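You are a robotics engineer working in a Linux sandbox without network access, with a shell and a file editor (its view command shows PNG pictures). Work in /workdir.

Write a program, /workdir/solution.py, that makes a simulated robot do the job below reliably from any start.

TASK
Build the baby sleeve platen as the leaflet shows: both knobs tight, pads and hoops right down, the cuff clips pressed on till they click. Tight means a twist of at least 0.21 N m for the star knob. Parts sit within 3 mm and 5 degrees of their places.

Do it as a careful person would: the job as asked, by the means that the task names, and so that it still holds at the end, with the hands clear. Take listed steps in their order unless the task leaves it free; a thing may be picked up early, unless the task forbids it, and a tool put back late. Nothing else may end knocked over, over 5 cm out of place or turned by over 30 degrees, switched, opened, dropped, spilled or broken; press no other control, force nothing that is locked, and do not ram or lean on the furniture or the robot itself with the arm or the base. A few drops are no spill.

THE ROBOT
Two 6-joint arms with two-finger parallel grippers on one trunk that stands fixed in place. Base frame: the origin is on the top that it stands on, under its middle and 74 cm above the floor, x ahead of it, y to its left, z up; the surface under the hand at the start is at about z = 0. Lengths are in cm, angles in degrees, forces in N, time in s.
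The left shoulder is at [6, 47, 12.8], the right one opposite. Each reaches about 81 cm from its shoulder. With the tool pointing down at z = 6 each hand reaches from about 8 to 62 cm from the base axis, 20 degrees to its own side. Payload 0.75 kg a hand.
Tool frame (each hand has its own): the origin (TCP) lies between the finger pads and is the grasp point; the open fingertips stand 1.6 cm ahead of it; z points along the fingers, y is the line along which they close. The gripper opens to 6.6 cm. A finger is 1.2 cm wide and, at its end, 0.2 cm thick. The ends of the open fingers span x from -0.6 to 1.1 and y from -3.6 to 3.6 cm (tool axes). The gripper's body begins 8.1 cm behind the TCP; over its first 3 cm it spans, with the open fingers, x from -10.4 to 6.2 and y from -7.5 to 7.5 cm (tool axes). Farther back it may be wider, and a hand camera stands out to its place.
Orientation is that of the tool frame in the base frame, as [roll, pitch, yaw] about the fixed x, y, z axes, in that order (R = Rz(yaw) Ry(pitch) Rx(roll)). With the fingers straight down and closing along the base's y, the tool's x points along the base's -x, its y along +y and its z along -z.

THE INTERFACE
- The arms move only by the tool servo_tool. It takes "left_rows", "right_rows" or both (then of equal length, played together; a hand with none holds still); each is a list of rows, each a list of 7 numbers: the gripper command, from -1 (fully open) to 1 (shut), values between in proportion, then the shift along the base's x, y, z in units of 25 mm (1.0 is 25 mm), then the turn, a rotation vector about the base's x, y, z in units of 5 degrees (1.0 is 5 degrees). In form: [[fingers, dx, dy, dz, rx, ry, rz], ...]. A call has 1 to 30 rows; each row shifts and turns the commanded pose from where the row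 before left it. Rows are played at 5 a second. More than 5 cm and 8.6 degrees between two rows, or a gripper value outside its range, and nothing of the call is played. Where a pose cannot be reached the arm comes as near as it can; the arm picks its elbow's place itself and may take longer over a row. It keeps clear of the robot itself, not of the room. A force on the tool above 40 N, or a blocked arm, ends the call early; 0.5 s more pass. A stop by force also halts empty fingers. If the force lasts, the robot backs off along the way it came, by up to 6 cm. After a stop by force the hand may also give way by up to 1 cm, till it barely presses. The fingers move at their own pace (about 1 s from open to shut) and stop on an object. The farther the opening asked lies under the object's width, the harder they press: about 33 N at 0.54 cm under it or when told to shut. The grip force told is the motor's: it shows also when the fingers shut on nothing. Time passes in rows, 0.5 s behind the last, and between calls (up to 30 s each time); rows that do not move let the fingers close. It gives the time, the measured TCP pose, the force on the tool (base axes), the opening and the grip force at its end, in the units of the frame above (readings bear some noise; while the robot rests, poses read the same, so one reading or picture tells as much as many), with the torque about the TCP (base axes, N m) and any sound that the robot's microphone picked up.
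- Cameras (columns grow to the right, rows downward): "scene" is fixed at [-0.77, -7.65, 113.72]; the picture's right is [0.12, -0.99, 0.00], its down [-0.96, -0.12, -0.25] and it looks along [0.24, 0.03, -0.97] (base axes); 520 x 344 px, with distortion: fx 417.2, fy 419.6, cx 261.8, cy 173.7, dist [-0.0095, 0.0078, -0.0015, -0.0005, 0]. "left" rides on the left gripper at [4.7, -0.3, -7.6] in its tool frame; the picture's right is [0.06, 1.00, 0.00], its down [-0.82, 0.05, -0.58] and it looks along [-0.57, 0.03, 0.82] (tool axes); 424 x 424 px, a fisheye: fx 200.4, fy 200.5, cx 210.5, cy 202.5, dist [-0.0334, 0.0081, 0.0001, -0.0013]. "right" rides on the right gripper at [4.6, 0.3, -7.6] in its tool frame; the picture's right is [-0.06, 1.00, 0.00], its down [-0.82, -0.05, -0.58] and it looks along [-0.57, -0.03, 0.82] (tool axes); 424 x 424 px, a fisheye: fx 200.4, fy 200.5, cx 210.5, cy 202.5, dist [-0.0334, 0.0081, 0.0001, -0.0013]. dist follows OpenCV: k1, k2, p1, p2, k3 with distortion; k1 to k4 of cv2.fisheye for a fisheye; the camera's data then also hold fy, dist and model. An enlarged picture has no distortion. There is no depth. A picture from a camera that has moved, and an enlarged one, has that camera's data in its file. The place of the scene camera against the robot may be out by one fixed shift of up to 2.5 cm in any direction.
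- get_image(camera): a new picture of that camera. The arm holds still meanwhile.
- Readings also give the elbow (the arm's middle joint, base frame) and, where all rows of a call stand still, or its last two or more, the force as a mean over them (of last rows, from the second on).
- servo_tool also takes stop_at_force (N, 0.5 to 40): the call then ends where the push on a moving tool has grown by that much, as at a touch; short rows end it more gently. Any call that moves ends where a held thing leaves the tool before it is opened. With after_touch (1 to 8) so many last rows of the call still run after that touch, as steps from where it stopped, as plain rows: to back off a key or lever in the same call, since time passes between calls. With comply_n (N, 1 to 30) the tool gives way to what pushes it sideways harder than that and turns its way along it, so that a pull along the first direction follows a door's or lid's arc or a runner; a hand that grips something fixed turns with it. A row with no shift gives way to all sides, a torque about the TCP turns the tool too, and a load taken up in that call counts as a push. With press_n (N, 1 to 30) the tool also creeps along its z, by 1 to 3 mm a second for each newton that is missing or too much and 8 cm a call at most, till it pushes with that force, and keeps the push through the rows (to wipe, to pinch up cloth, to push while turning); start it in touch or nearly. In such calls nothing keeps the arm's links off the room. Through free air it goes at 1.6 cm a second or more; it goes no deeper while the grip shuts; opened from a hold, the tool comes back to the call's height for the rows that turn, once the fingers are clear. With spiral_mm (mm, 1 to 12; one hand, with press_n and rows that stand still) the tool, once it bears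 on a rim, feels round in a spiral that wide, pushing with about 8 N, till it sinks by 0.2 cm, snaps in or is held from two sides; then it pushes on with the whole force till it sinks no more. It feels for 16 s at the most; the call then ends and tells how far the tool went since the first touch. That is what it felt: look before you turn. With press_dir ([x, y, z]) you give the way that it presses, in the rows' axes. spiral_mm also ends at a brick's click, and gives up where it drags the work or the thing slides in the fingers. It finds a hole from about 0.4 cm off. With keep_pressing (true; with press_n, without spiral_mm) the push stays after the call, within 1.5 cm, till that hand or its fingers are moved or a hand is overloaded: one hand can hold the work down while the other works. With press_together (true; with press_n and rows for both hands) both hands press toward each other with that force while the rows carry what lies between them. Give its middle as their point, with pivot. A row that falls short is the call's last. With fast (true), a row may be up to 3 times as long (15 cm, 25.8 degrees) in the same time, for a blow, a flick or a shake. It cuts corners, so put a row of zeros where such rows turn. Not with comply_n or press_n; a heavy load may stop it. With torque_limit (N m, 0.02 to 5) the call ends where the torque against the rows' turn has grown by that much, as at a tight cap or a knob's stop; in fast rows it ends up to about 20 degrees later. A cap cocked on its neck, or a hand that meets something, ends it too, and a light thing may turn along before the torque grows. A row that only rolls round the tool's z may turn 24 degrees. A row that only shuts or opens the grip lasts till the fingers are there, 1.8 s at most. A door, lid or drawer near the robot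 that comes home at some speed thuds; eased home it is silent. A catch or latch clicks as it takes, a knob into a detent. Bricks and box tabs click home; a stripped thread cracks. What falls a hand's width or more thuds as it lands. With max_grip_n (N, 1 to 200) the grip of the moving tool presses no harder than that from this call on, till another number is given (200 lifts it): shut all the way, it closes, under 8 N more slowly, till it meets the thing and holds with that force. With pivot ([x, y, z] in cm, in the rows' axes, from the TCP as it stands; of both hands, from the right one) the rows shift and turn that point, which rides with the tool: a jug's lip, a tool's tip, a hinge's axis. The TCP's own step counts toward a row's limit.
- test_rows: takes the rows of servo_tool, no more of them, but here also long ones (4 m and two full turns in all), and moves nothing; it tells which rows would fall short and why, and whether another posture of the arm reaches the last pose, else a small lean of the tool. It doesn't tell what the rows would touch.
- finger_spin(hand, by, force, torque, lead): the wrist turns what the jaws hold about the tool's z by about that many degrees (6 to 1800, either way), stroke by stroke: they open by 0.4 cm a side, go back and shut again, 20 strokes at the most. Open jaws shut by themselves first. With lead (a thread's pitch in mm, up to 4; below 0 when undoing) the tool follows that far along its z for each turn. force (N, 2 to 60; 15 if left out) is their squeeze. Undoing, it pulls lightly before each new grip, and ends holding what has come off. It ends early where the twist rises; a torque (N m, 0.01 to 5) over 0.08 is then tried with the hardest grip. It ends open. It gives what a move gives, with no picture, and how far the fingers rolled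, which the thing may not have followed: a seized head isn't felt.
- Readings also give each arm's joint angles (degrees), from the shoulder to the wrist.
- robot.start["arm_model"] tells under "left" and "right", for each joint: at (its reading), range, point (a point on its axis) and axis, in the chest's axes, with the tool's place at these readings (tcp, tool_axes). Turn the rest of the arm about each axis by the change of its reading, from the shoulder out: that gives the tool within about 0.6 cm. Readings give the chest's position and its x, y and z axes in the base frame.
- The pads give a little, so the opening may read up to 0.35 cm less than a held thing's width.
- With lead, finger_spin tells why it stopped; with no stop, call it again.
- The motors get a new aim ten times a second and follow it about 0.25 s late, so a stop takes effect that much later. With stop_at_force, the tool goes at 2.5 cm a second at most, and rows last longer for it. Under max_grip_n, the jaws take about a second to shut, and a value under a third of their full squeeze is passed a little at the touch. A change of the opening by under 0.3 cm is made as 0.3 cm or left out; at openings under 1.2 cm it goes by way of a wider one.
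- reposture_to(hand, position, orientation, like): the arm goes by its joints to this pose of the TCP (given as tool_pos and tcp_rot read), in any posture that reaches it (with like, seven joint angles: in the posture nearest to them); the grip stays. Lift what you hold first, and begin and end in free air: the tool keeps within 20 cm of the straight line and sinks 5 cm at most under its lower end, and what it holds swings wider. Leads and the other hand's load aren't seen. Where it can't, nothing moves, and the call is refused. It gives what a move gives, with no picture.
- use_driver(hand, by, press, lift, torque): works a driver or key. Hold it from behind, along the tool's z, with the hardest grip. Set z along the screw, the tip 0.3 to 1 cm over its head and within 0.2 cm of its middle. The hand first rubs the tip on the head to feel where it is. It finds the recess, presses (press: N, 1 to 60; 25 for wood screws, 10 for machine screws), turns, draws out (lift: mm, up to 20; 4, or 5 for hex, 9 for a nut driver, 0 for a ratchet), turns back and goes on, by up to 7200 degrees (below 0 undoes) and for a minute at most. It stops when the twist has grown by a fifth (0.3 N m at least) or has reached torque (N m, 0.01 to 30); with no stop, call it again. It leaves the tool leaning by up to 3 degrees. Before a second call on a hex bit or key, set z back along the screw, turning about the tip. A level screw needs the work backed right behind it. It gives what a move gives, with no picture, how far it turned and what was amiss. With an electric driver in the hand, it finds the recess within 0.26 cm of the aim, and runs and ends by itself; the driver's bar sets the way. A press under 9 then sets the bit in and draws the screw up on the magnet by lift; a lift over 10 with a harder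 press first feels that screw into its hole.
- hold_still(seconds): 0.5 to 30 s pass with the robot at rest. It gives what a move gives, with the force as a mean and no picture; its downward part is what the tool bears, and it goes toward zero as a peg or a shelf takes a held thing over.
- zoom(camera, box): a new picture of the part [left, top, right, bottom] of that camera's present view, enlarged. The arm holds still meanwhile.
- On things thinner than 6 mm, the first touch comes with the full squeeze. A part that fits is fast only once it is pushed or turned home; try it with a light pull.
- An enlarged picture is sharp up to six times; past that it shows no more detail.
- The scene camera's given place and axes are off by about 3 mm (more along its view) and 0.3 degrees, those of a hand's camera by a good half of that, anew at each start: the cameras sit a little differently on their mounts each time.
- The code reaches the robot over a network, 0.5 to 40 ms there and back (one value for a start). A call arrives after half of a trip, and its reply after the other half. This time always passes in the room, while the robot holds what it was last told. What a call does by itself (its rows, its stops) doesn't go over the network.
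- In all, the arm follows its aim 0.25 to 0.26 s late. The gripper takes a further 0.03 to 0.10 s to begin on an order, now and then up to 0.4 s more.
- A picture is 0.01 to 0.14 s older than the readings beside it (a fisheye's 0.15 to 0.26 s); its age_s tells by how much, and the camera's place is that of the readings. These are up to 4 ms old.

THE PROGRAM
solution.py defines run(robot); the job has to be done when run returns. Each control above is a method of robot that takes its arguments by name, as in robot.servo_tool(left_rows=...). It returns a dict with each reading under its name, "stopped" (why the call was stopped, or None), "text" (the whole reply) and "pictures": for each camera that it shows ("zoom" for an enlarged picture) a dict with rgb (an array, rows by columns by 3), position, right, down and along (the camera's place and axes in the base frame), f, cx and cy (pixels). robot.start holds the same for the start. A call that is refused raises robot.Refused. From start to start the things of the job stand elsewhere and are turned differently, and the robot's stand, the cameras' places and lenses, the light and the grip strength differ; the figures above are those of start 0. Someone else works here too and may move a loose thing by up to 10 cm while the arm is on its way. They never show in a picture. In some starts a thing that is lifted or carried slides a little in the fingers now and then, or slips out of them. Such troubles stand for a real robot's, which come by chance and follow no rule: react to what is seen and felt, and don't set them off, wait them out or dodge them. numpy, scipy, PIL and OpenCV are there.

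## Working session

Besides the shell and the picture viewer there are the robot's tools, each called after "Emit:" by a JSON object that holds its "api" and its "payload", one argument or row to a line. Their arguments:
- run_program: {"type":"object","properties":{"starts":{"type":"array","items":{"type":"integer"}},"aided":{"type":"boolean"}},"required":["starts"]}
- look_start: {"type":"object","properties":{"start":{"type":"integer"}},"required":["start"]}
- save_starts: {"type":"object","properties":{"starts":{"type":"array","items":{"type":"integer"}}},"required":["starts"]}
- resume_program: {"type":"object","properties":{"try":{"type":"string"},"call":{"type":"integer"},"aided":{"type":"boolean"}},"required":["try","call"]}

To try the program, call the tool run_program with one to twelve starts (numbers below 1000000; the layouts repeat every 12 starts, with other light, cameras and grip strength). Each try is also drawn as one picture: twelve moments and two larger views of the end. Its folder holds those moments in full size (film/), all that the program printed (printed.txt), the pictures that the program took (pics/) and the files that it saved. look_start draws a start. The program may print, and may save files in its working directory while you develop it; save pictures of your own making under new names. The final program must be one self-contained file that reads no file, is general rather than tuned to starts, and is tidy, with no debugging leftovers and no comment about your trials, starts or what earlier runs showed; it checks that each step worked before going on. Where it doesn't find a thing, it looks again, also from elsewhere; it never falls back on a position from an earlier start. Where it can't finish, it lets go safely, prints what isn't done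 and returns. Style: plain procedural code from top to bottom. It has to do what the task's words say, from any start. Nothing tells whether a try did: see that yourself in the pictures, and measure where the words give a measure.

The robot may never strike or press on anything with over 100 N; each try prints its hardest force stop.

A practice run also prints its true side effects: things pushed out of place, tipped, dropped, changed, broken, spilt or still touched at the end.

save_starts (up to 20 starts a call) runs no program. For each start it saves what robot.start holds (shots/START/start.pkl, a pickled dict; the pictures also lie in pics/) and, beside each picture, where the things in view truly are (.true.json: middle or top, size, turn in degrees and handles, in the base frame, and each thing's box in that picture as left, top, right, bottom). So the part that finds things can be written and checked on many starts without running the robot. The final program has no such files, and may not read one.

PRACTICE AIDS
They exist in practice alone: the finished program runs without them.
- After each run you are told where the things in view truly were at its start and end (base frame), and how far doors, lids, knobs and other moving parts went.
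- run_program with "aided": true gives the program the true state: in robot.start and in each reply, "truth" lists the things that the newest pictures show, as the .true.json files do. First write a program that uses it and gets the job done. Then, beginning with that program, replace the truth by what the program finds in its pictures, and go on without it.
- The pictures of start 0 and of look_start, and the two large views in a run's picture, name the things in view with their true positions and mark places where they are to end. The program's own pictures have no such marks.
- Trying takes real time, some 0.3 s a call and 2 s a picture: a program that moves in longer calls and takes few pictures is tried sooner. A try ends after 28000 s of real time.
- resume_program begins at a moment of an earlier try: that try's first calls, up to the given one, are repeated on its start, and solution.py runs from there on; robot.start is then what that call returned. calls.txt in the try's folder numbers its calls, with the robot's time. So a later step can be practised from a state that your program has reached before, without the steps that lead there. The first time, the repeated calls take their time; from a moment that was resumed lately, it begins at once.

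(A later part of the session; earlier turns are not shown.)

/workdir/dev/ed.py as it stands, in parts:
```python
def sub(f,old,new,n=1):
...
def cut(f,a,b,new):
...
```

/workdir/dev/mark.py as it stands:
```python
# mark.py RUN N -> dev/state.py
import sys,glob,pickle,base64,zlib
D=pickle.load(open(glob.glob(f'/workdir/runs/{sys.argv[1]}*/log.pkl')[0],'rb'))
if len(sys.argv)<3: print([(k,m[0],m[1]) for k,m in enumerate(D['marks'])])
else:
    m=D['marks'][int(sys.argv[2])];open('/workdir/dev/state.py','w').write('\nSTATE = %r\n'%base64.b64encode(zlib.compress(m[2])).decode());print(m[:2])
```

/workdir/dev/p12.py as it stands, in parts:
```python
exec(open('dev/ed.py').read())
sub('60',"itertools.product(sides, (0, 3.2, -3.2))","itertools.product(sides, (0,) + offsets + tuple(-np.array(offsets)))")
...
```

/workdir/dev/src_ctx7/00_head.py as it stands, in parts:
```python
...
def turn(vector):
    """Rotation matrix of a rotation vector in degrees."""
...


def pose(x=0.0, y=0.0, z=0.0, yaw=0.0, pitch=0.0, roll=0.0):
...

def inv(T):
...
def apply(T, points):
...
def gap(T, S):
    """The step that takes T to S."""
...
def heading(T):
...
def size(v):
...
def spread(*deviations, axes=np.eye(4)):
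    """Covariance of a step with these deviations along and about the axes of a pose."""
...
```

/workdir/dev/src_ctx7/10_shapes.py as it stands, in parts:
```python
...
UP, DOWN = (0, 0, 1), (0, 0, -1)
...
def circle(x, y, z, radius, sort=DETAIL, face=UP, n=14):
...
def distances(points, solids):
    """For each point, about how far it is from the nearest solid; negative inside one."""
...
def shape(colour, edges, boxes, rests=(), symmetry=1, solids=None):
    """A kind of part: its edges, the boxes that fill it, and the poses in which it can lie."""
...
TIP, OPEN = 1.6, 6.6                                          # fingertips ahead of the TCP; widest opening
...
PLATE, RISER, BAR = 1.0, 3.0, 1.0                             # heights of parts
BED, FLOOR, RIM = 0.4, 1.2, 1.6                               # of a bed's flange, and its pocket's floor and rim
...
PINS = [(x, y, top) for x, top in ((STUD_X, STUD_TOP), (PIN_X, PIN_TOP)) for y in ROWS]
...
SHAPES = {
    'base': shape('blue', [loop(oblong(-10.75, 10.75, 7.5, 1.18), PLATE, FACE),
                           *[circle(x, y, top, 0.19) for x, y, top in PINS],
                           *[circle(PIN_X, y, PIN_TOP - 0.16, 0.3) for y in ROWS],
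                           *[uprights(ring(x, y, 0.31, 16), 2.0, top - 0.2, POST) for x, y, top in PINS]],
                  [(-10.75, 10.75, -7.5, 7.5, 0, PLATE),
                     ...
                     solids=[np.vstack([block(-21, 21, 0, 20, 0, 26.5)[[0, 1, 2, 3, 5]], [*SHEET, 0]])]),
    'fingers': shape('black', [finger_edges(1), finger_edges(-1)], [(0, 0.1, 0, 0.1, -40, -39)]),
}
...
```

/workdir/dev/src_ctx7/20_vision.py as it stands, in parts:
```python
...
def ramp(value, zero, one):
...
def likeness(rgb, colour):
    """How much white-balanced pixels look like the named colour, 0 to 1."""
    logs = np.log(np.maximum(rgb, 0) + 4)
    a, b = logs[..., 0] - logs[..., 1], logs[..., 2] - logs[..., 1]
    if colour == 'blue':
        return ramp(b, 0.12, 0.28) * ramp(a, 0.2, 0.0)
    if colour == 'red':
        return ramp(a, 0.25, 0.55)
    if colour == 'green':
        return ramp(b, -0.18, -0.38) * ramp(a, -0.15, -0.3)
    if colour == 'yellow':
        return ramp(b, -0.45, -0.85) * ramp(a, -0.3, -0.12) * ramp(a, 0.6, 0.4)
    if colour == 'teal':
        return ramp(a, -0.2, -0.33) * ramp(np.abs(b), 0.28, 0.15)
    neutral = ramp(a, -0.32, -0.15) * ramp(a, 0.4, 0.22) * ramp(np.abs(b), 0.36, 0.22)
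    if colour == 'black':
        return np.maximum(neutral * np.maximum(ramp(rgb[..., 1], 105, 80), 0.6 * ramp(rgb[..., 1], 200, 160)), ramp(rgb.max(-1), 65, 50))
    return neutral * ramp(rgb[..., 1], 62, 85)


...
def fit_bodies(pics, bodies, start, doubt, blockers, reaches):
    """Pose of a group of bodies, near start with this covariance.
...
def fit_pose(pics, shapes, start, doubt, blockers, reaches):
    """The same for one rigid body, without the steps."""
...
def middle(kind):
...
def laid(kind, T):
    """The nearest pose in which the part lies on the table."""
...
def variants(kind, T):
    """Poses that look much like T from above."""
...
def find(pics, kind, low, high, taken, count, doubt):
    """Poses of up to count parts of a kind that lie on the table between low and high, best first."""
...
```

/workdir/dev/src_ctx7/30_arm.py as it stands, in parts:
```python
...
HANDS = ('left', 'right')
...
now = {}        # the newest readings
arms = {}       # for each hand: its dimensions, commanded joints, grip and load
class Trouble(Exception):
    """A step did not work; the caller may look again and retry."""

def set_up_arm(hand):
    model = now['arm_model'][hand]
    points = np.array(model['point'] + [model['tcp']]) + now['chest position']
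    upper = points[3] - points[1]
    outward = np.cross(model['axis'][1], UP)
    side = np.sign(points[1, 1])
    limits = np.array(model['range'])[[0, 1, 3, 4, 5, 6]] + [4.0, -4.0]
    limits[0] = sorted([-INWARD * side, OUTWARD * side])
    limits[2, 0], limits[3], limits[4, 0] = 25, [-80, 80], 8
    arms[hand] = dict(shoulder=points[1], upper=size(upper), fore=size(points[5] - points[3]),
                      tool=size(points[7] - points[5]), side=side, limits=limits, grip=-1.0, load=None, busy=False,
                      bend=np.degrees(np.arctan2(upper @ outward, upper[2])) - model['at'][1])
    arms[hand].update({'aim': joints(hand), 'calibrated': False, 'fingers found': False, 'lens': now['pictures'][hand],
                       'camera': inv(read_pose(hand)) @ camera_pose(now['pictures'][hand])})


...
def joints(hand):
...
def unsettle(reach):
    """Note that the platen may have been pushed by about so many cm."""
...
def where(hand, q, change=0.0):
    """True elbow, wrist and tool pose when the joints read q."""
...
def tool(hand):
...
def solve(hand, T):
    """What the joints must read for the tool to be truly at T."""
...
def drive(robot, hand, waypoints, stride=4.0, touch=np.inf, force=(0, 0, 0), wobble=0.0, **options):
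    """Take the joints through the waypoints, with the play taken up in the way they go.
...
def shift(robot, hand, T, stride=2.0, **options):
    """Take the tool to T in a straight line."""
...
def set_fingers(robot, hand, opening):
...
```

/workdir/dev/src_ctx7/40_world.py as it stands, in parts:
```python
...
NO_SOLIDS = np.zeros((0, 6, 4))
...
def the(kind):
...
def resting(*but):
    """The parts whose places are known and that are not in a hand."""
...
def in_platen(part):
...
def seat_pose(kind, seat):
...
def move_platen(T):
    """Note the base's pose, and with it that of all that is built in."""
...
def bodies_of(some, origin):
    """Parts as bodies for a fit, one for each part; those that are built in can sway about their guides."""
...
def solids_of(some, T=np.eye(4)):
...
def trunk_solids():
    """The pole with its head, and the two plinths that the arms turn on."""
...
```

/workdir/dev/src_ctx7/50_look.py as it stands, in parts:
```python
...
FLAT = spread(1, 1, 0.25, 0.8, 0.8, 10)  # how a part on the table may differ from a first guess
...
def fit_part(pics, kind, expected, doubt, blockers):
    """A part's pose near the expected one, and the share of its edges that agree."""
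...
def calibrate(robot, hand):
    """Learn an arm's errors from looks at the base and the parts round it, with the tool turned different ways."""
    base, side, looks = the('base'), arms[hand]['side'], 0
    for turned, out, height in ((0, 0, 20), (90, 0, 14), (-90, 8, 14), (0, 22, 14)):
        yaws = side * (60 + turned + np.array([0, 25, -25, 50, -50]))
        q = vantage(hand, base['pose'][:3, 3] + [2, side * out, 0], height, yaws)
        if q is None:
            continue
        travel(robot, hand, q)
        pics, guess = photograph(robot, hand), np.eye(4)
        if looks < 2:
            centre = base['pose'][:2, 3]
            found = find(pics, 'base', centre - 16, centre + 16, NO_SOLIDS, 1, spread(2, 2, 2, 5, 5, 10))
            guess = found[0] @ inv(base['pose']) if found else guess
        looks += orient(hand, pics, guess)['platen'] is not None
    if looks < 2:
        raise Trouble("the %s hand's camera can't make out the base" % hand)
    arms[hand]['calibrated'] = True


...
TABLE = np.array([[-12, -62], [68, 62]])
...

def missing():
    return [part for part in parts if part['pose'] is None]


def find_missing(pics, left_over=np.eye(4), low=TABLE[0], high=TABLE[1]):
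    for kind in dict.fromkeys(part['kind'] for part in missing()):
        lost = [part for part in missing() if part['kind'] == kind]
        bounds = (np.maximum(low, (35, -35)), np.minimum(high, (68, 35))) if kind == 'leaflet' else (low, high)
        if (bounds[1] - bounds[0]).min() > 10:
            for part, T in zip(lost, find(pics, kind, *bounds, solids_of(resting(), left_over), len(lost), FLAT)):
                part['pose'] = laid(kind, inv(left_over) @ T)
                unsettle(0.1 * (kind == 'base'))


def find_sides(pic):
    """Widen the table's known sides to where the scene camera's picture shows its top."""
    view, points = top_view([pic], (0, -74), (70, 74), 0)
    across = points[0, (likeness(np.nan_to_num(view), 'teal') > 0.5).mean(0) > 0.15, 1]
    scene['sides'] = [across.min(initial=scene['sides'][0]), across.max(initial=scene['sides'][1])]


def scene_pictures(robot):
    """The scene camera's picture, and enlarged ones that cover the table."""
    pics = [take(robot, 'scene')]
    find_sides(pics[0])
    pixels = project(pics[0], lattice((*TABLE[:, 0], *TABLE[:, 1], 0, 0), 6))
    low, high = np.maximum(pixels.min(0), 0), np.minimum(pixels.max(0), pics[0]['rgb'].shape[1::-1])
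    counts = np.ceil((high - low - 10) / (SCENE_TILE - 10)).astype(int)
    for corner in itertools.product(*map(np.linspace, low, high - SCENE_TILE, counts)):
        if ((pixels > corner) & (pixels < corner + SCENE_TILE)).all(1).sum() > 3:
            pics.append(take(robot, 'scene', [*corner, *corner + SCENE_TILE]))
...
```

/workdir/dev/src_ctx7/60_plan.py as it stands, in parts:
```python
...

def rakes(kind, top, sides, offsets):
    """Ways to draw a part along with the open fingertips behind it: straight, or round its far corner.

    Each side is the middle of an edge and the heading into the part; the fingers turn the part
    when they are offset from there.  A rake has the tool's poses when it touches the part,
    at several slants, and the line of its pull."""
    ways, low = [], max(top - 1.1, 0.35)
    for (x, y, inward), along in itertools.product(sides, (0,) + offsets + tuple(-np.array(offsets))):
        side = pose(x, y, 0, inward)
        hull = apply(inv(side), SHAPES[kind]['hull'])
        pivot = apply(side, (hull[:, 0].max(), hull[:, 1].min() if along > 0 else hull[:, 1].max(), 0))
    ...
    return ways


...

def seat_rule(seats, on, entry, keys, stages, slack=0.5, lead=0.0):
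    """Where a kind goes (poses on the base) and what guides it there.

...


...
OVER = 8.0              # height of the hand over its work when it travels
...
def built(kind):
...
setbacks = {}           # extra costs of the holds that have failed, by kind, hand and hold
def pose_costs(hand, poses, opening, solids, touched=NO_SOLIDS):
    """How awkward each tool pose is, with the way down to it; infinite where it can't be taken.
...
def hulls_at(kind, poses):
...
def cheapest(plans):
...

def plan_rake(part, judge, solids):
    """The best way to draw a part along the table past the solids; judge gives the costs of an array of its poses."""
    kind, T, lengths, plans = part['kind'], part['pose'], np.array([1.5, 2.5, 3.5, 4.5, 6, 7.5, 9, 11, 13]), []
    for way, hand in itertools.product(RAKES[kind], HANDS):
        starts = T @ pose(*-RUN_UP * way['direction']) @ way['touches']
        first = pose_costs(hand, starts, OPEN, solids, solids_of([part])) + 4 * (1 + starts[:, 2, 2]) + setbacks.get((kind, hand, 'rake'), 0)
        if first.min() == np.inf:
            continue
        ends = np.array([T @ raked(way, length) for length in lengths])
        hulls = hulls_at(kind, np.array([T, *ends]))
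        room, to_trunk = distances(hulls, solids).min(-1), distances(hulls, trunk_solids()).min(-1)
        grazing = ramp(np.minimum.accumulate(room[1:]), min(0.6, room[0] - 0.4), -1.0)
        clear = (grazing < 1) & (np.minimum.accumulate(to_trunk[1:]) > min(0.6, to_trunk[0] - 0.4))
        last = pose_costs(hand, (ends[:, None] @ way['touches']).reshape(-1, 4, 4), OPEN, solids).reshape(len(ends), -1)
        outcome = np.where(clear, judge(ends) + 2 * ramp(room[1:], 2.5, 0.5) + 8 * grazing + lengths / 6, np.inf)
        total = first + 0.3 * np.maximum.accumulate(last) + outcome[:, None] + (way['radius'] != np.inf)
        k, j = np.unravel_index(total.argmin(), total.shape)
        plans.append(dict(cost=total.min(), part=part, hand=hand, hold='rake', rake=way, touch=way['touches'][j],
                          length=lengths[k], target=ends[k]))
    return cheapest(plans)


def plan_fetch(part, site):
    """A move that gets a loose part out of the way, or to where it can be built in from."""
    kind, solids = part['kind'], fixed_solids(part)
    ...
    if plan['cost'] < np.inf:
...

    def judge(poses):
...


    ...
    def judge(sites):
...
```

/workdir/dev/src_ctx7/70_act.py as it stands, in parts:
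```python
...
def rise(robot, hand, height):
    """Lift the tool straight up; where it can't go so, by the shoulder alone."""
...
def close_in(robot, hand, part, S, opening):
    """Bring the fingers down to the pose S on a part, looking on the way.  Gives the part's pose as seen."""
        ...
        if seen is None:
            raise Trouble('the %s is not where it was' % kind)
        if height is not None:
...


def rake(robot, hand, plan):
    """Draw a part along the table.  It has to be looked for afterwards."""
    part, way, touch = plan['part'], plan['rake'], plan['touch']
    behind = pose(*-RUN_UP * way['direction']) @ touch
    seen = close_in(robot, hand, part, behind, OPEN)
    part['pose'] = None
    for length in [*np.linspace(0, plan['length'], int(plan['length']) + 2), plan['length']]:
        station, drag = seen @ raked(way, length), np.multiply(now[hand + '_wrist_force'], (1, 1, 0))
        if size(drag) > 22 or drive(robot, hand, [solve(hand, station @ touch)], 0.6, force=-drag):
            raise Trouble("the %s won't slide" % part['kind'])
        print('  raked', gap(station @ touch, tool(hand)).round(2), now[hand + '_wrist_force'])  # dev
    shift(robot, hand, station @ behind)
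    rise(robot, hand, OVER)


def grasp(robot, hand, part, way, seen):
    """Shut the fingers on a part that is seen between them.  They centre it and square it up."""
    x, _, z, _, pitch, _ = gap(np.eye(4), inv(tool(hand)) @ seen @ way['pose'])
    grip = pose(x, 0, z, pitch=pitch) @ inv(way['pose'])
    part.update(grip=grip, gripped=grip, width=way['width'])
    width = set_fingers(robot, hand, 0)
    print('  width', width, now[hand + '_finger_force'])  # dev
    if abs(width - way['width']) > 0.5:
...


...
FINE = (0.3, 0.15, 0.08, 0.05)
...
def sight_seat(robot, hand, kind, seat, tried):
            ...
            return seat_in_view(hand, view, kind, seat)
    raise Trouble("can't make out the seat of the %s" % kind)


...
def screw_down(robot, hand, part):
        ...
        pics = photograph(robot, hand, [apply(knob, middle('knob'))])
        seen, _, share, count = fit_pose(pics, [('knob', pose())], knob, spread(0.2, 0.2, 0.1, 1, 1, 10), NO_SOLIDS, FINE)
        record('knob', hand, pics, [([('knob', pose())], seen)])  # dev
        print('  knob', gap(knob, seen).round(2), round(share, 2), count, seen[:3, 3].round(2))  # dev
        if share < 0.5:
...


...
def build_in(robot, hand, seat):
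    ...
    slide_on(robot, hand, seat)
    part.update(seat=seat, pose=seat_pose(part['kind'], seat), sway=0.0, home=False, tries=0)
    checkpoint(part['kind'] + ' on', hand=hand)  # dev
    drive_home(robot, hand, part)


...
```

```bash
cd /workdir && cat sims.sh; cat dev/sim.py | head -120; time ./sims.sh 0 1 2 3 4 5 6 7 8 9 10 11 2>&1 | cut -c1-330
```

```text
#!/bin/bash
echo "$@" | tr ' ' '\n' | OMP_NUM_THREADS=1 OPENBLAS_NUM_THREADS=1 xargs -P2 -n1 python3 dev/sim.py > /tmp/sims.txt
sort -n /tmp/sims.txt | awk '{n=gsub(/\[[a-z]/,"&"); r=gsub(/RAKE/,"&"); printf "%s:%s/%d/%d ", $1,$2,n,r}'; echo; grep FAIL /tmp/sims.txt | sed -e 's/ (*[0-9]*)//g' | cut -c1-420
# offline planner test: sim.py [layouts...]
import sys,glob,pickle,json,time,os
src=''.join(open(f).read() for f in sorted(glob.glob('/workdir/src/[0-9]*.py')))
src='\n'.join(l for l in src.split('\n') if not l.endswith('# dev') or (os.environ.get('V') and 'record(' not in l))
exec(compile(src,'/workdir/dev/_all.py','exec'));open('/workdir/dev/_all.py','w').write(src)
np.set_printoptions(suppress=True,precision=1,linewidth=200)
class R: pass
def layout(k):
    T={}
    for f in glob.glob(f'/workdir/shots/{k}/pics/*.true.json'):
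        for t in json.load(open(f))['things']: T[(t['name'],tuple(t['centre']))]=t
    out=[]
    for t in T.values():
        kind=t['name'].split()[-1]
        if kind=='shirt': continue
        S=pose(yaw=t['yaw']+(90 if kind=='bar' else 0))@SHAPES[kind]['rests'][int(t['tilt']>45)]
        S[:2,3]+=np.array(t['centre'][:2])-apply(S,middle(kind))[:2]
        if kind=='leaflet': S=pose(*t['centre'][:2],0,t['yaw'])@pose(0,-9.65)
        out.append((kind,S))
    if not any(k=='leaflet' for k,_ in out): out.append(('leaflet',pose(55,0,0,-90)))
    return out
def simulate(things,seed=None,start=0):
    r=R();r.start=pickle.load(open(f'/workdir/shots/{start}/start.pkl','rb'));set_up(r);setbacks.clear()
    rng=np.random.default_rng(seed)
    if seed is not None:
        belief['errors']=rng.normal(size=(2,13))*DOUBT*np.r_[1,1,1,.7,.7,.7,1,1,1,.5,.5,.5,.5]
    for kind,S in things: next(p for p in parts if p['kind']==kind and p['pose'] is None)['pose']=S
    for p in parts:
        if p['pose'] is None: p['pose']=pose(35,45) # unseen
    log=[];t0=time.process_time()
    for n in range(40):
        kind=next((k for k in ORDER if free_seats(k)),None)
        if kind is None: return True,log,time.process_time()-t0
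        plan=plan_move(kind)
        if plan['cost']==np.inf: log.append('STUCK %s %s'%(kind,[p['pose'][:2,3] for p in loose(kind)]));break
        p=plan['part']
        if 'rake' in plan:
            log.append('RAKE %s %s %.1f@%d %s(%.0f)'%(p['kind'],plan['hand'][0],plan['length'],180.1-lean(plan['touch']),gap(p['pose'],plan['target'])[[0,1,5]],plan['cost']));p['pose']=plan['target']
        elif plan['final']:
            p.update(home=True,seat=plan['target'],pose=the('base')['pose']@plan['target']);log.append('%s%s%.0f'%(p['kind'],plan['hand'][0].upper(),plan['cost']))
        else:
            log.append('[%s %s %d,%d (%.0f)]'%(p['kind'],plan['hand'][0],*plan['target'][:2,3],plan['cost']));p['pose']=plan['target']
    return False,log,time.process_time()-t0
def random_layout(seed):
    rng=np.random.default_rng(seed);pool={}
    for k in range(12):
        for kind,S in layout(k): pool.setdefault(kind,[]).append(S)
    r=R();r.start=pickle.load(open(f'/workdir/shots/0/start.pkl','rb'));set_up(r)
    while True:
        out=[];solids=trunk_solids()
        for kind,n in KIT.items():
            for j in range(n):
                for _ in range(300):
                    S=pool[kind][rng.integers(len(pool[kind]))]
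                    if kind not in('base','leaflet') and rng.random()<.5: S=pose(0,-2*S[1,3])@S@(pose() if lean(S)>10 else pose(yaw=-2*heading(S)))
                    S=moved(S,np.r_[rng.normal(size=2)*(.5 if kind=='leaflet' else 2),0,0,0,(rng.normal()*(2 if kind=='leaflet' else 20))+(180*rng.integers(2) if kind!='leaflet' else 0)])
                    if n==2 and kind!='pad' and (S[1,3]>0)!=j: continue
                    H=apply(S,SHAPES[kind]['hull'])
                    if distances(H,solids).min()>1.5 and H[:,0].min()>-6 and np.abs(H[:,1]).max()<54: break
                else: break
                out.append((kind,S));solids=np.concatenate([solids,placed(SHAPES[kind]['solids'],S)])
        if len(out)==15: return out
if __name__=='__main__':
    for a in sys.argv[1:]:
        k=int(a);ok,log,t=simulate(random_layout(k) if k>=1000 else layout(k%12),None if k<12 else k,k%12)
        print(k,'OK' if ok else 'FAIL','%.0fs'%t,' '.join(log),flush=True)
0:OK/5/2 1:OK/5/2 2:OK/2/1 3:OK/4/1 4:OK/5/2 5:OK/5/0 6:OK/7/1 7:OK/9/2 8:OK/4/1 9:OK/4/2 10:OK/6/2 11:OK/8/1 
real	2m52.349s
user	5m3.037s
sys	0m10.519s
```

```bash
cd /workdir && sort -n /tmp/sims.txt | cut -c1-420; grep -h -A16 "^PLAN.*rake" runs/03[0-9]*/out.txt | grep -E "^PLAN" | sort | uniq | head -20
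```

```text
0 OK 41s [bed r 24,-39 (13)] [pad r 33,-27 (14)] RAKE base l 7.5@0 [  5.7  -7.  -40.2](9) RAKE riser r 6.0@48 [ 4.5  2.3 30.4](12) riserL4 riserR4 bedR3 bedL6 barR5 knobL4 knobR5 padR4 padR8 hoopR3 hoopL8 [clip r 27,-48 (16)] clipR3 [clip l 27,34 (25)] [clip l 27,36 (14)] clipL3
1 OK 37s [riser l 27,45 (12)] [pad l 33,36 (14)] RAKE base l 9.0@42 [6.9 5.8 0. ](9) RAKE bed r 7.5@30 [  6.3   3.6 -31.1](5) riserL2 riserR6 bedL3 [bed r 36,-45 (16)] bedR5 barL9 knobL3 knobL3 padL3 padL5 hoopL4 hoopR4 [clip l 27,36 (15)] clipL2 [clip r 36,0 (17)] clipL4
2 OK 8s RAKE riser r 7.5@42 [  5.1  -2.3 -33.8](8) riserR5 riserL8 bedL3 bedR5 barR6 knobR3 [knob l 45,-6 (19)] knobR4 padR4 padL6 hoopR4 hoopL6 clipL6 [clip r 27,-48 (14)] clipR3
3 OK 15s RAKE pad r 2.5@15 [-2.5 -0.1  0. ](8) riserR3 riserL3 bedL4 [bed r 21,-30 (16)] bedR4 barL7 knobL3 knobR4 padR6 padL7 hoopL4 hoopR6 [clip l 27,36 (14)] clipL3 [clip r 27,-46 (24)] [clip r 27,-48 (14)] clipR3
4 OK 17s RAKE bed l 11.0@42 [ 7.4  4.  36.2](15) [bed l 51,48 (15)] RAKE bed r 4.5@30 [ 4.   2.8 20.8](6) riserR4 riserL6 bedL5 bedR8 barL5 knobL4 [knob r 24,-30 (17)] knobR5 padL4 padR9 hoopL3 hoopR8 [clip l 27,36 (14)] clipL3 [clip r 27,-49 (27)] [clip r 27,-48 (17)] clipR6
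5 OK 14s [pad l 39,48 (16)] riserL3 riserR5 bedR5 bedL5 barL10 knobR3 [knob l 39,-3 (16)] knobR4 padL3 padR8 hoopL4 hoopR5 [clip r 27,-48 (14)] clipR3 [clip l 25,35 (27)] [clip l 27,36 (16)] clipL5
6 OK 42s [riser r 24,-48 (13)] [bar r 30,-30 (15)] RAKE base r 6.0@30 [ 5.8 -4.4 32.1](9) riserR3 riserL4 bedR3 [bed l 18,24 (18)] bedL8 barR4 knobR3 [knob l 27,12 (26)] [knob r 24,-48 (15)] knobR3 padR3 padL9 hoopR3 hoopL8 [clip r 27,-48 (14)] clipR3 [clip l 27,36 (18)] clipL6
7 OK 40s [pad r 36,-45 (14)] [hoop r 27,-27 (14)] RAKE base l 7.5@30 [  8.3  -3.5 -40.2](10) RAKE riser l 4.5@30 [ 3.4  1.6 22.8](7) riserR4 riserL6 bedL5 [bed r 51,-33 (20)] bedR4 [bar r 27,21 (24)] barL4 knobL3 [knob r 45,0 (28)] [knob l 27,39 (15)] knobL3 padR3 padL6 hoopR3 hoopL5 [clip l 27,36 (15)] clipL3 [clip r 27,-49 (27)] [clip r 27,-48 (17)] clipR6
8 OK 17s [pad l 27,48 (13)] RAKE bed r 3.5@30 [3.1 1.5 0. ](3) riserR4 riserL8 bedR10 [bed l 18,30 (16)] bedL3 barL9 knobR3 knobL8 padL2 padL6 hoopL3 hoopR8 [clip l 27,36 (14)] clipL3 [clip r 27,-48 (15)] clipR4
9 OK 18s RAKE riser l 2.5@42 [  1.9   0.  -11.3](11) RAKE bed r 6.0@42 [  4.5  -1.1 -19.8](10) [bed r 36,-48 (17)] riserR3 riserL12 bedL6 bedR6 barR5 knobR3 [knob l 39,-3 (16)] knobR4 padL5 padR6 hoopL4 hoopR5 [clip r 27,-48 (14)] clipR3 [clip l 27,36 (18)] clipL6
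10 OK 20s [bed l 24,39 (13)] RAKE riser l 9.0@30 [ 7.3  1.6 45.6](7) RAKE bed r 4.5@48 [  4.3  -0.8 -18.7](15) riserR3 riserL4 bedL3 [bed r 27,-48 (21)] bedR5 barR5 knobR2 [knob l 39,0 (20)] knobR7 padL4 padR6 hoopL4 hoopR5 [clip r 27,-48 (14)] clipR3 [clip l 27,34 (28)] [clip l 27,36 (17)] clipL5
11 OK 41s [riser l 33,36 (14)] [pad r 27,-45 (14)] [pad r 21,-27 (15)] RAKE base l 11.0@42 [10.5  3.4  0. ](11) riserL3 riserR5 bedL3 bedR4 barL6 knobL3 [knob r 15,0 (28)] [knob l 27,36 (15)] knobL3 padR3 padR3 hoopR3 hoopL4 [clip l 27,36 (14)] clipL3 [clip r 48,0 (30)] [clip l 27,36 (15)] clipL3
PLAN base left rake None [23.3 -7.9  0. ] 8.6 t 120.5
PLAN base left rake None [25.  12.3  0. ] 8.3 t 237.1
PLAN base left rake None [25.1 12.4  0. ] 8.2 t 286.9
PLAN base left rake None [25.1 12.4  0. ] 8.2 t 337.5
PLAN base left rake None [25.1 12.4  0. ] 8.2 t 387.9
PLAN base left rake None [25.1 12.4  0. ] 8.2 t 436.8
PLAN base left rake None [25.1 12.4  0. ] 8.2 t 487.6
PLAN base left rake None [25.6 12.6  0. ] 8.9 t 179.7
PLAN bed left rake None [ 9.3 27.6  0. ] 15.9 t 81.8
PLAN bed right rake None [ 11.8 -24.5   0. ] 7.2 t 173.8
PLAN bed right rake None [ 15.2 -23.3   0. ] 5.1 t 541.4
PLAN pad right rake None [ 49.1 -12.9   0. ] 7.1 t 81.7
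PLAN riser right rake None [  3.9 -25.3   0. ] 10.9 t 168.1
PLAN riser right rake None [  9.1 -27.    0. ] 7.1 t 120.7
PLAN riser right rake None [  9.3 -26.8   0. ] 6.9 t 165.2
```

```bash
cd /workdir && cat dev/ed.py && cat > /tmp/e.py <<'EOF'
exec(open('dev/ed.py').read())
cut('60','def rakes(kind, top, sides, offsets):','def seat_rule(','''def rakes(kind, top, x, half):
    """Ways to draw a part along with the open fingertips behind a long side: straight, or round its far corner.

    The fingers turn the part when they are offset from its middle.  A rake has the tool's poses
    when it touches the part, at several slants, the run-up to them, and the arc of its pull."""
    ways, low = [], max(top - 1.1, 0.35)
    for inward, along in itertools.product((1, -1), (0, 1.8, 3.2, -1.8, -3.2)):
        side = pose(x, -inward * half, 0, inward * 90)
        hull = apply(inv(side), SHAPES[kind]['hull'])
        pivot = apply(side, (hull[:, 0].max(), hull[:, 1].min() if along > 0 else hull[:, 1].max(), 0))
        touches = [side @ pose(-(top - low) * np.tan(np.radians(slant + 14)), along, low, pitch=slant)
                   @ pose(yaw=flip, roll=180) @ pose(0.13 if flip else -0.86, 0, -TIP)
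                   for slant in (0, 15, 30, 42, 48) for flip in (0, 180)]
        ways.append(dict(touches=np.array(touches), direction=side[:3, 0], run_up=0.8, gape=OPEN, pivot=pivot,
                         radius=apply(inv(side), pivot)[1] - along if along else np.inf))
    return ways


def tows():
    """The same for the base, which is too heavy to rake: the fingers grip a pin, and the base trails behind it."""
    ways = []
    for (x, y, _), course in itertools.product(PINS, range(0, 360, 30)):
        direction = turn([0, 0, course])[:, 0]
        radius = (TRAIL ** 2 + x ** 2 + y ** 2) / np.cross((x, y, 0), direction)[2]
        touches = [pose(x, y, 3.7, yaw, pitch, 180) @ pose(-0.36) for yaw in range(0, 360, 30) for pitch in (0, 20, -20, 40, -40)]
        ways.append(dict(touches=np.array(touches), direction=direction, run_up=0.0, gape=2.6,
                         pivot=(x, y, 0) + radius * np.cross(UP, direction), radius=radius))
    return ways


def raked(way, length):
    """A part's motion, in its own frame, when the fingers draw it so far."""
    if way['radius'] == np.inf:
        return pose(*way['direction'] * length)
    return pose(*way['pivot'], np.degrees(length / way['radius'])) @ pose(*-way['pivot'])


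TRAIL = 7.5             # how far from its middle the base rubs on the table, on the whole
RAKES = dict(base=tows(), riser=rakes('riser', RISER, 0, 1.4), bed=rakes('bed', RIM, -2.5, 2.0), bar=rakes('bar', BAR, 0, 1.2),
             pad=rakes('pad', 0.9, 0, 1.5), hoop=rakes('hoop', 1.3, 0, 2.9), knob=[], clip=[])


''')
cut('60','def plan_rake(','def plan_fetch(','''def plan_rake(part, judge, solids):
    """The best way to draw a part along the table past the solids; judge gives the costs of an array of its poses."""
    kind, T, lengths, plans = part['kind'], part['pose'], np.array([1.5, 2.5, 3.5, 4.5, 6, 7.5, 9, 11, 13]), []
    ends = np.reshape([T @ raked(way, length) for way in RAKES[kind] for length in lengths], (-1, 4, 4))
    verdicts = judge(ends).reshape(-1, len(lengths))
    for (way, ends, verdict), hand in itertools.product(zip(RAKES[kind], ends.reshape(-1, len(lengths), 4, 4), verdicts), HANDS):
        starts = T @ pose(*-way['run_up'] * way['direction']) @ way['touches']
        first = pose_costs(hand, starts, way['gape'], solids, solids_of([part])) + 4 * (1 + starts[:, 2, 2])
        if first.min() == np.inf or verdict.min() == np.inf:
            continue
        hulls = hulls_at(kind, np.array([T, *ends]))
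        room, to_trunk = distances(hulls, solids).min(-1), distances(hulls, trunk_solids()).min(-1)
        grazing = ramp(np.minimum.accumulate(room[1:]), min(0.6, room[0] - 0.4), -1.0)
        clear = (grazing < 1) & (np.minimum.accumulate(to_trunk[1:]) > min(0.6, to_trunk[0] - 0.4))
        last = pose_costs(hand, (ends[:, None] @ way['touches']).reshape(-1, 4, 4), way['gape'], solids).reshape(len(ends), -1)
        outcome = np.where(clear, verdict + 2 * ramp(room[1:], 2.5, 0.5) + 8 * grazing + lengths / 6, np.inf)
        total = first + 0.3 * np.maximum.accumulate(last) + outcome[:, None] + (way['radius'] != np.inf)
        k, j = np.unravel_index(total.argmin(), total.shape)
        plans.append(dict(cost=total.min() + setbacks.get((kind, hand, 'rake'), 0), part=part, hand=hand, hold='rake', rake=way,
                          touch=way['touches'][j], length=lengths[k], target=ends[k]))
    return cheapest(plans)


''')
cut('70','def rake(robot','def grasp(','''def rake(robot, hand, plan):
    """Draw a part along the table.  It has to be looked for afterwards."""
    part, way, touch = plan['part'], plan['rake'], plan['touch']
    behind = pose(*-way['run_up'] * way['direction']) @ touch
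    seen = close_in(robot, hand, part, behind, way['gape'])
    part['pose'] = None
    if not way['run_up'] and abs(set_fingers(robot, hand, 0) - 0.55) > 0.3:
        raise Trouble("the fingers missed the base's pin")
    for length in [*np.linspace(0, plan['length'], int(plan['length']) + 2), plan['length']]:
        station, drag = seen @ raked(way, length), np.multiply(now[hand + '_wrist_force'], (1, 1, 0))
        if size(drag) > 25 or drive(robot, hand, [solve(hand, station @ touch)], 0.6, force=-drag):
            raise Trouble("the %s won't slide" % part['kind'])
        print('  raked', gap(station @ touch, tool(hand)).round(2), now[hand + '_wrist_force'], now[hand + '_grip_width'])  # dev
    if way['run_up']:
        shift(robot, hand, station @ behind)
    else:
        drive(robot, hand, [joints(hand)])
        set_fingers(robot, hand, way['gape'])
    rise(robot, hand, OVER)


''')
EOF
python3 /tmp/e.py && time ./sims.sh 0 1 6 7 11 4 2>&1 | cut -c1-330; sort -n /tmp/sims.txt | cut -c1-330
```

```text
def sub(f,old,new,n=1):
    f='/workdir/src/'+[g for g in __import__('os').listdir('/workdir/src') if g.startswith(f)][0]
    s=open(f).read();assert s.count(old)>=1,(f,old);open(f,'w').write(s.replace(old,new) if n==0 else s.replace(old,new,n))
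def cut(f,a,b,new):
    f='/workdir/src/'+[g for g in __import__('os').listdir('/workdir/src') if g.startswith(f)][0]
    s=open(f).read();i=s.index(a);j=s.index(b,i+1) if b else len(s);open(f,'w').write(s[:i]+new+s[j:])
0:OK/8/2 1:OK/6/2 4:OK/5/2 6:OK/8/1 7:OK/8/2 11:OK/9/1 
0 OK 57s [bed l 15,24 (14)] [pad r 15,-27 (14)] RAKE base l 7.5@0 [6.2 4.1 3. ](10) RAKE riser r 7.5@48 [ 5.4  3.2 38. ](12) riserL3 [riser r 39,-27 (16)] riserR5 bedR3 bedL3 [bar r 39,12 (22)] barL4 knobL3 [knob r 39,12 (23)] knobL4 padR3 padL6 hoopR3 hoopL5 [clip r 27,-48 (18)] clipR5 [clip l 27,34 (25)] [clip l 27,36 (14)] cl
1 OK 55s [riser l 27,45 (12)] [pad l 33,36 (14)] RAKE base l 11.0@0 [  6.7   7.2 -19.6](9) RAKE bed r 7.5@30 [  6.3   3.6 -31.1](5) riserL2 riserR8 bedL3 [bed r 27,-12 (18)] bedL6 barL9 knobL3 knobL3 padL3 padL5 hoopL3 [hoop r 27,-12 (17)] hoopL5 [clip l 27,36 (15)] clipL2 [clip r 27,0 (16)] clipL4
4 OK 20s RAKE bed l 11.0@42 [ 7.4  4.  36.2](15) [bed l 51,48 (15)] RAKE bed r 4.5@30 [ 4.   2.8 20.8](6) riserR4 riserL6 bedL5 bedR8 barL5 knobL4 [knob r 24,-30 (17)] knobR5 padL4 padR9 hoopL3 hoopR8 [clip l 27,36 (14)] clipL3 [clip r 27,-49 (27)] [clip r 27,-48 (17)] clipR6
6 OK 66s [riser r 24,-48 (12)] [bar r 45,-48 (16)] [pad r 51,-39 (15)] RAKE base r 11.0@0 [ 5.8 -9.3  4.4](10) riserR2 riserR7 bedR3 [bed l 21,0 (16)] bedR4 barR4 knobR3 [knob l 27,0 (15)] knobR4 padR3 padR8 hoopR3 [hoop l 27,0 (16)] hoopR4 [clip r 27,-48 (14)] clipR2 [clip l 27,0 (16)] clipR4
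7 OK 41s [pad r 21,-24 (14)] RAKE base l 9.0@0 [  7.3   4.6 -12.5](10) RAKE riser l 4.5@30 [ 3.4  1.6 22.8](7) riserL5 riserR5 bedL3 [bed r 39,-36 (19)] bedR4 [bar r 45,-3 (26)] barL11 knobL3 [knob r 45,0 (27)] [knob l 27,39 (15)] knobL3 padR3 padL4 hoopR3 hoopL4 [clip l 27,36 (15)] clipL3 [clip r 27,-25 (30)] [clip l 27,36 (19)
11 OK 66s [riser l 33,36 (14)] [bed l 21,36 (13)] [pad r 27,-45 (15)] [pad r 18,-24 (16)] RAKE base l 11.0@40 [7.3 8.2 4.4](10) riserL3 riserR7 bedL3 bedR5 barL6 knobL2 [knob r 15,0 (28)] [knob l 27,36 (15)] knobL2 padR4 padR5 hoopL4 hoopR4 [clip l 27,36 (14)] clipL2 [clip r 27,-25 (30)] [clip l 27,36 (18)] clipL3
real	2m48.300s
user	4m50.840s
sys	0m18.793s
```

```bash
cd /workdir && for d in runs/*; do f=$d/out.txt; [ -f $f ] || f=$d/printed.txt; [ -f $f ] || continue; n=$(grep -c "SLIPPED" $f); m=$(grep -c "slipped out\|left the tool" $f); k=$(grep -c "^PLAN" $f); w=$(grep -c "not where it was" $f); [ $k -gt 0 ] && echo "$(basename $d) plans $k slid $n out $m moved $w"; done | tail -40; cat ev.sh; ls runs/039_start13
```

```text
019_start5 plans 5 slid 0 out 0 moved 1
021_start5 plans 2 slid 0 out 0 moved 1
022_start5 plans 10 slid 0 out 0 moved 0
023_start5 plans 4 slid 3 out 1 moved 0
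024_start0 plans 9 slid 12 out 0 moved 0
024_start1 plans 7 slid 1 out 0 moved 0
027_start1 plans 12 slid 6 out 0 moved 0
028_start1 plans 35 slid 5 out 0 moved 1
032_start1 plans 3 slid 1 out 0 moved 0
034_start1 plans 4 slid 0 out 0 moved 3
035_start1 plans 7 slid 1 out 0 moved 0
036_start2 plans 18 slid 7 out 0 moved 0
036_start3 plans 20 slid 5 out 0 moved 1
037_start2 plans 2 slid 0 out 0 moved 0
039_start12 plans 14 slid 10 out 0 moved 4
039_start13 plans 27 slid 2 out 0 moved 0
039_start16 plans 21 slid 5 out 1 moved 1
#!/bin/bash
# ev.sh run : events of runs
for d in runs/$1*/; do echo "== $d"; grep -n -e PLAN -e Trying -e Traceback -e Error -e 'Not done' -e REMARK ${A:+-e "$A"} $d/out.txt | grep -v -e 'heard: snap' -e 'torque against' | sed -e 's/  */ /g' -e 's/\[ /[/g' -e 's/(the readings.*//' -e 's/PLAN //' -e 's/ True .* t / t/' -e 's/ False / >/' -e 's/ None / /' -e 's/hand out of reach, approached as far as the arm can//' -e 's/left/L/; s/right/R/' | cut -c1-${W:-130} | awk '/REMARK/{if(++n>2)next} !/REMARK/{n=0} {printf "%s; ", $0} /Trying|REMARK/{printf "\n"}'; echo; done
calls.txt
film
film.png
log.pkl
out.txt
pics
printed.txt
solution.py
```

```bash
cd /workdir && f=runs/023_start5/out.txt; [ -f $f ] || f=runs/023_start5/printed.txt; grep -n -B25 -A8 "slipped out\|left the tool" $f | cut -c1-170 | grep -v "rec \|surprise" | head -60; grep -h "SLIPPED" runs/03[6-9]*/out.txt | cut -c1-100 | head -40
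```

```text
327-  state [[0.12, -0.08, 0.01], [0.12, -0.05, 0.04]] [ 0.2  0.3 -0.3]
328-  MARK 6 bed call 260
329-  plan bed False [4.5] 0
330-PLAN bed right True [  -0.2   -0.     2.2   -0.  -165.    -0. ] [-3.35  4.5   4.  ]
331-  travel left [  0. -20. 100.   0. 100.   0.] ways 1 room 4.4 2.5
332-  travel right [ 53. -19. 136.   9.  52. 138.] ways 1 room 4.3 2.5
333-  orient right [-0.01 -0.08  0.03  0.18  0.2   0.3 ] 0.85 509 sd [0.01 0.02 0.02 0.14 0.16 0.04]
336-  measure bed [ 0.02  0.02  0.01 -0.11  0.36  0.16] 0.94 574
338-    steered [0.01 0.1  0.1 ] [ 0.2 -0.3  0.2]
339-  orient right [-0.04 -0.1  -0.06  0.39 -0.01 -0.28] 0.92 366 sd [0.   0.02 0.01 0.1  0.25 0.03]
342-  measure bed [ 0.01 -0.02  0.01  0.07 -0.19  0.01] 0.95 503
344-    steered [-0.05  0.04 -0.05] [-0.  -0.2  0.2]
345-  orient right [ 0.02  0.09  0.2   0.65 -0.22  0.26] 0.91 324 sd [0.   0.02 0.01 0.09 0.22 0.03]
348-  measure bed [ 0.01  0.16  0.03 -0.23 -0.15  0.03] 0.86 393
350-  at grasp [-0.02  0.    0.16  0.62 -0.42  0.66]
351-  width 3.97 32.7
352:TROUBLE stopped in row 6 (right hand): the held thing left the tool; the commanded pose is now the measured one
  load riser [-0.1  -0.   -0.02 -0.14  3.73  0.07] 0.94 278 SLIPPED
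  load bed [ 0.18  0.02  0.5   0.22 -4.27  0.09] 0.93 806 SLIPPED
  load bed [ 0.03  0.   -0.    0.05 -1.3   0.01] 0.91 654 SLIPPED
  load bed [ 0.03 -0.   -0.02 -0.02 -1.9   0.24] 0.94 651 SLIPPED
  load clip [ 0.32  0.01 -0.13  0.04 -7.39 -0.58] 0.88 65 SLIPPED
  load clip [-0.2   0.01  0.57 -0.05  0.01 -0.27] 0.75 86 SLIPPED
  load clip [ 0.1   0.   -0.26  0.08 -0.13  0.05] 0.74 78 SLIPPED
  load riser [ 0.03 -0.03 -0.01 -0.17 -3.41  0.46] 0.98 234 SLIPPED
  load bed [-0.06  0.02  0.12 -0.03  4.31  0.12] 0.87 385 SLIPPED
  load bed [ 0.03 -0.02 -0.02  0.26 -0.21 -0.11] 0.83 562 SLIPPED
  load bed [ 0.03 -0.03 -0.01 -0.23 -1.37 -0.24] 0.91 617 SLIPPED
  load clip [ -0.2   -0.02   0.44  -0.01 -14.8    0.07] 0.81 78 SLIPPED
  load riser [ 0.09  0.17 -0.09  0.1   0.28  0.33] 0.97 257 SLIPPED
  load riser [-0.04  0.    0.28  0.33  6.05 -0.31] 0.98 252 SLIPPED
  load bed [-0.11 -0.02 -0.01 -0.25 -3.18 -0.1 ] 0.88 650 SLIPPED
  load bed [ 0.03 -0.   -0.01 -0.08 -1.53 -0.07] 0.92 673 SLIPPED
  load bed [ 0.01  0.18 -0.04 -0.27 -0.19  0.13] 0.92 624 SLIPPED
  load bed [ 0.01  0.    0.1   0.1  -1.88  0.07] 0.87 598 SLIPPED
  load knob [-0.03  0.17  0.05  0.22 -0.46 -0.27] 0.86 128 SLIPPED
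  load knob [-0.09  0.01  0.37 -0.11  1.93 -1.32] 0.88 106 SLIPPED
  load knob [  0.46   0.03  -0.91  -0.11 -16.82  -0.01] 0.58 76 SLIPPED
  load knob [-0.14 -0.04  0.11  0.89 16.71 -3.19] 0.9 129 SLIPPED
  load bed [ 0.04  0.02 -0.02  0.39 -3.45 -0.01] 0.94 681 SLIPPED
  load bed [ 0.13 -0.01 -0.05 -0.01 -1.49 -0.12] 0.93 691 SLIPPED
  load riser [-0.    0.01 -0.05  0.21  3.77 -0.2 ] 0.96 217 SLIPPED
  load bed [ 0.04 -0.02 -0.03 -0.05 -2.87  0.03] 0.92 621 SLIPPED
  load bed [ 0.02 -0.   -0.   -0.05 -1.24 -0.03] 0.93 639 SLIPPED
  load pad [-0.01 -0.    0.05  0.42 -1.09  0.24] 1.0 223 SLIPPED
  load clip [-0.26 -0.    0.48  0.11 19.59  0.12] 0.86 62 SLIPPED
```

```bash
cd /workdir && cat > /tmp/e.py <<'EOF'
exec(open('dev/ed.py').read())
sub('70','''        seen, _, share, count = fit_pose(pics, [('knob', pose())], knob, spread(0.2, 0.2, 0.1, 1, 1, 10), NO_SOLIDS, FINE)
''','''        seen, share = fit_part(pics, 'knob', knob, spread(0.3, 0.3, 0.1, 1, 1, 10), NO_SOLIDS)
''')
sub('70',"round(share, 2), count, seen[:3, 3].round(2))  # dev","round(share, 2), seen[:3, 3].round(2))  # dev")
sub('70','''    part.update(seat=seat, pose=seat_pose(part['kind'], seat), sway=0.0, home=False, tries=0)
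''','''    part.update(seat=seat, pose=seat_pose(part['kind'], seat), sway=0.0, home=False, tries=0)
    arms[hand]['load'] = None
''')
sub('70','''    raise Trouble("can't make out the seat of the %s" % kind)''','''    raise Displaced("can't make out the seat of the %s" % kind)''')
sub('70','''            raise Trouble('the %s is not where it was' % kind)''','''            raise (Displaced if in_platen(part) else Trouble)('the %s is not where it was' % kind)''')
sub('50','''        raise Trouble("the %s hand's camera can't make out the base" % hand)''','''        raise Displaced("the %s hand's camera can't make out the base" % hand)''')
sub('30','''def set_up_arm(hand):''','''class Displaced(Trouble):
    """The platen is not where it was."""


def set_up_arm(hand):''')
sub('10','''    'fingers': shape(''','''    'platen': shape('any', [circle(0, 0, 0, 1)], [(-16.4, 10.75, -7.7, 7.7, 1, 5.5)]),
    'fingers': shape(''')
sub('20','''    if colour == 'teal':''','''    if colour == 'any':
        return 1 - likeness(rgb, 'teal')
    if colour == 'teal':''')
cut('50','def missing():','def find_sides(','''def missing():
    return [part for part in parts if part['pose'] is None and part['seat'] is None]


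def find_platen(pics, low, high):
    """The pose of the base with all that is built in on it, or None."""
    taken = solids_of(resting())
    move_platen(pose())
    bodies = bodies_of(list(filter(in_platen, resting())), pose())
    move_platen(None)
    fits = [fit_bodies(pics, bodies, S, FLAT, taken, (1.6, 1.2, 0.6, 0.3, 0.15, 0.1)) for kind in ('base', 'platen')
            for T in likely_poses(pics, kind, low, high, taken, 1) for S in variants(kind, T)]
    print('  find platen', [(fit[0][:3, 3].round(1), round(heading(fit[0])), round(fit[2], 2), fit[3]) for fit in fits])  # dev
    return max((fit for fit in fits if fit[2] > 0.6), key=lambda fit: fit[3], default=[None])[0]


def find_missing(pics, left_over=np.eye(4), low=TABLE[0], high=TABLE[1]):
    if the('base')['pose'] is None:
        T = find_platen(pics, low, high)
        move_platen(None if T is None else laid('base', T))
        unsettle(0.1)
    for kind in dict.fromkeys(part['kind'] for part in missing() if part['kind'] != 'base'):
        lost = [part for part in missing() if part['kind'] == kind]
        bounds = (np.maximum(low, (35, -35)), np.minimum(high, (68, 35))) if kind == 'leaflet' else (low, high)
        if (bounds[1] - bounds[0]).min() > 10:
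            for part, T in zip(lost, find(pics, kind, *bounds, solids_of(resting(), left_over), len(lost), FLAT)):
                part['pose'] = laid(kind, inv(left_over) @ T)


''')
EOF
python3 /tmp/e.py; cat dev/sv.py; grep -n "what=='scene'\|'scene'" dev/v.py | head
```

```text
# helpers: load scene surveys of a run from its pics folder
import sys,glob,json,os
exec(open('/workdir/dev/v.py').read().split("if __name__")[0])
def surveys(run):
    d=glob.glob(f'/workdir/runs/{run}*/pics')[0];out=[];cur=None
    for f in sorted(glob.glob(d+'/*.json'),key=lambda f:int(os.path.basename(f).split('_')[0])):
        if 'true' in f: continue
        n,cam=os.path.basename(f)[:-5].split('_')
        if int(n)==0: continue
        if cam=='scene': cur=[];out.append(cur)
        elif cam!='zoom': cur=None
        if cur is not None:
            p={k:(np.array(v) if isinstance(v,list) else v) for k,v in json.load(open(f)).items()}
            p['rgb']=cv2.imread(f[:-5]+'.png')[:,:,::-1].copy();cur.append(p)
    g=white_gains(out[0][0]['rgb'])
    return [[balanced(p,g) for p in S] for S in out]
```

```bash
cd /workdir && cat > /tmp/e.py <<'EOF'
exec(open('dev/ed.py').read())
cut('50','def find_platen(','def find_sides(','''def find_platen(pics):
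    """Note where the base is, with all that is built in on it, if the pictures show it."""
    taken = solids_of(resting())
    move_platen(pose())
    bodies = bodies_of(list(filter(in_platen, resting())), pose())
    fits = [fit_bodies(pics, bodies, S, FLAT, taken, (1.6, 1.2, 0.6, 0.3, 0.15, 0.1)) for kind in ('base', 'platen')
            for T in likely_poses(pics, kind, *TABLE, taken, 1) for S in variants(kind, T)]
    print('  find platen', [(fit[0][:3, 3].round(1), round(heading(fit[0])), round(fit[2], 2), fit[3]) for fit in fits])  # dev
    best = max((fit for fit in fits if fit[2] > 0.6), key=lambda fit: fit[3], default=None)
    move_platen(best and laid('base', best[0]))


def find_missing(pics, left_over=np.eye(4), low=TABLE[0], high=TABLE[1]):
    if the('base')['pose'] is None:
        unsettle(0.1)
        if built('riser'):
            return find_platen(pics)
    for kind in dict.fromkeys(part['kind'] for part in missing()):
        lost = [part for part in missing() if part['kind'] == kind]
        bounds = (np.maximum(low, (35, -35)), np.minimum(high, (68, 35))) if kind == 'leaflet' else (low, high)
        if (bounds[1] - bounds[0]).min() > 10:
            for part, T in zip(lost, find(pics, kind, *bounds, solids_of(resting(), left_over), len(lost), FLAT)):
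                part['pose'] = laid(kind, inv(left_over) @ T)


''')
EOF
python3 /tmp/e.py; head -30 dev/v.py; python3 dev/mark.py 039_start12 | tail -30
```

```text
# usage: v.py run rec[:pic] ...   -> m.png
import sys,glob,pickle
exec(''.join(open(f).read() for f in sorted(glob.glob('/workdir/src/[0-9]*.py')))+open('/workdir/dev/hook.py').read())
def load(run):
    D=pickle.load(open(glob.glob(f'/workdir/runs/{run}*/log.pkl')[0],'rb'))
    gains.update(D['gains']);arms.update(D['arms']);belief.update(D['belief'])
    for e in D['log']:
        for p in e['pics'] or []: p['img']=(p['rgb']*gains[e['hand']]).astype(np.float32)
    return D
def sheet(ims,cols,name='/workdir/m.png'):
    H=max(i.shape[0] for i in ims);W=max(i.shape[1] for i in ims);cols=min(cols,len(ims))
    m=np.zeros((H*((len(ims)+cols-1)//cols),W*cols,3),np.uint8)
    for k,i in enumerate(ims): m[k//cols*H:][:i.shape[0],k%cols*W:k%cols*W+i.shape[1]]=i
    cv2.imwrite(name,m)
if __name__=='__main__':
    D=load(sys.argv[1]);ims=[];sc=1.2;cols=3;raw=False
    for a in sys.argv[2:]:
        if a[0]=='s': sc=float(a[1:]);continue
        if a[0]=='c': cols=int(a[1:]);continue
        if a=='raw': raw=not raw;continue
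        n,*k=a.split(':');e=D['log'][int(n)]
        for j,p in enumerate(e['pics']):
            if k and str(j) not in k[0]: continue
            im=draw_fit(p,[] if raw else e['fits'],e['blockers'],sc);cv2.putText(im,f"{n}:{j} {e['what']}",(4,14),0,.5,(255,255,255));ims.append(im)
    sheet(ims,cols)
[(0, 'riser', 0), (1, 'bed held', 95), (2, 'riser', 109), (3, 'riser', 132), (4, 'riser', 180), (5, 'riser held', 220), (6, 'riser on', 275), (7, 'riser', 293), (8, 'riser held', 314), (9, 'riser on', 363), (10, 'bed', 381), (11, 'bed held', 403), (12, 'bed on', 467), (13, 'bed', 487), (14, 'bed held', 510), (15, 'bed on', 556), (16, 'bar', 576), (17, 'bar held', 600), (18, 'bar on', 649), (19, 'knob', 668), (20, 'knob', 679), (21, 'knob held', 704), (22, 'knob on', 730), (23, 'knob', 736), (24, 'knob', 804), (25, 'knob held', 890), (26, 'knob on', 953), (27, 'knob', 959), (28, 'knob', 987)]
```

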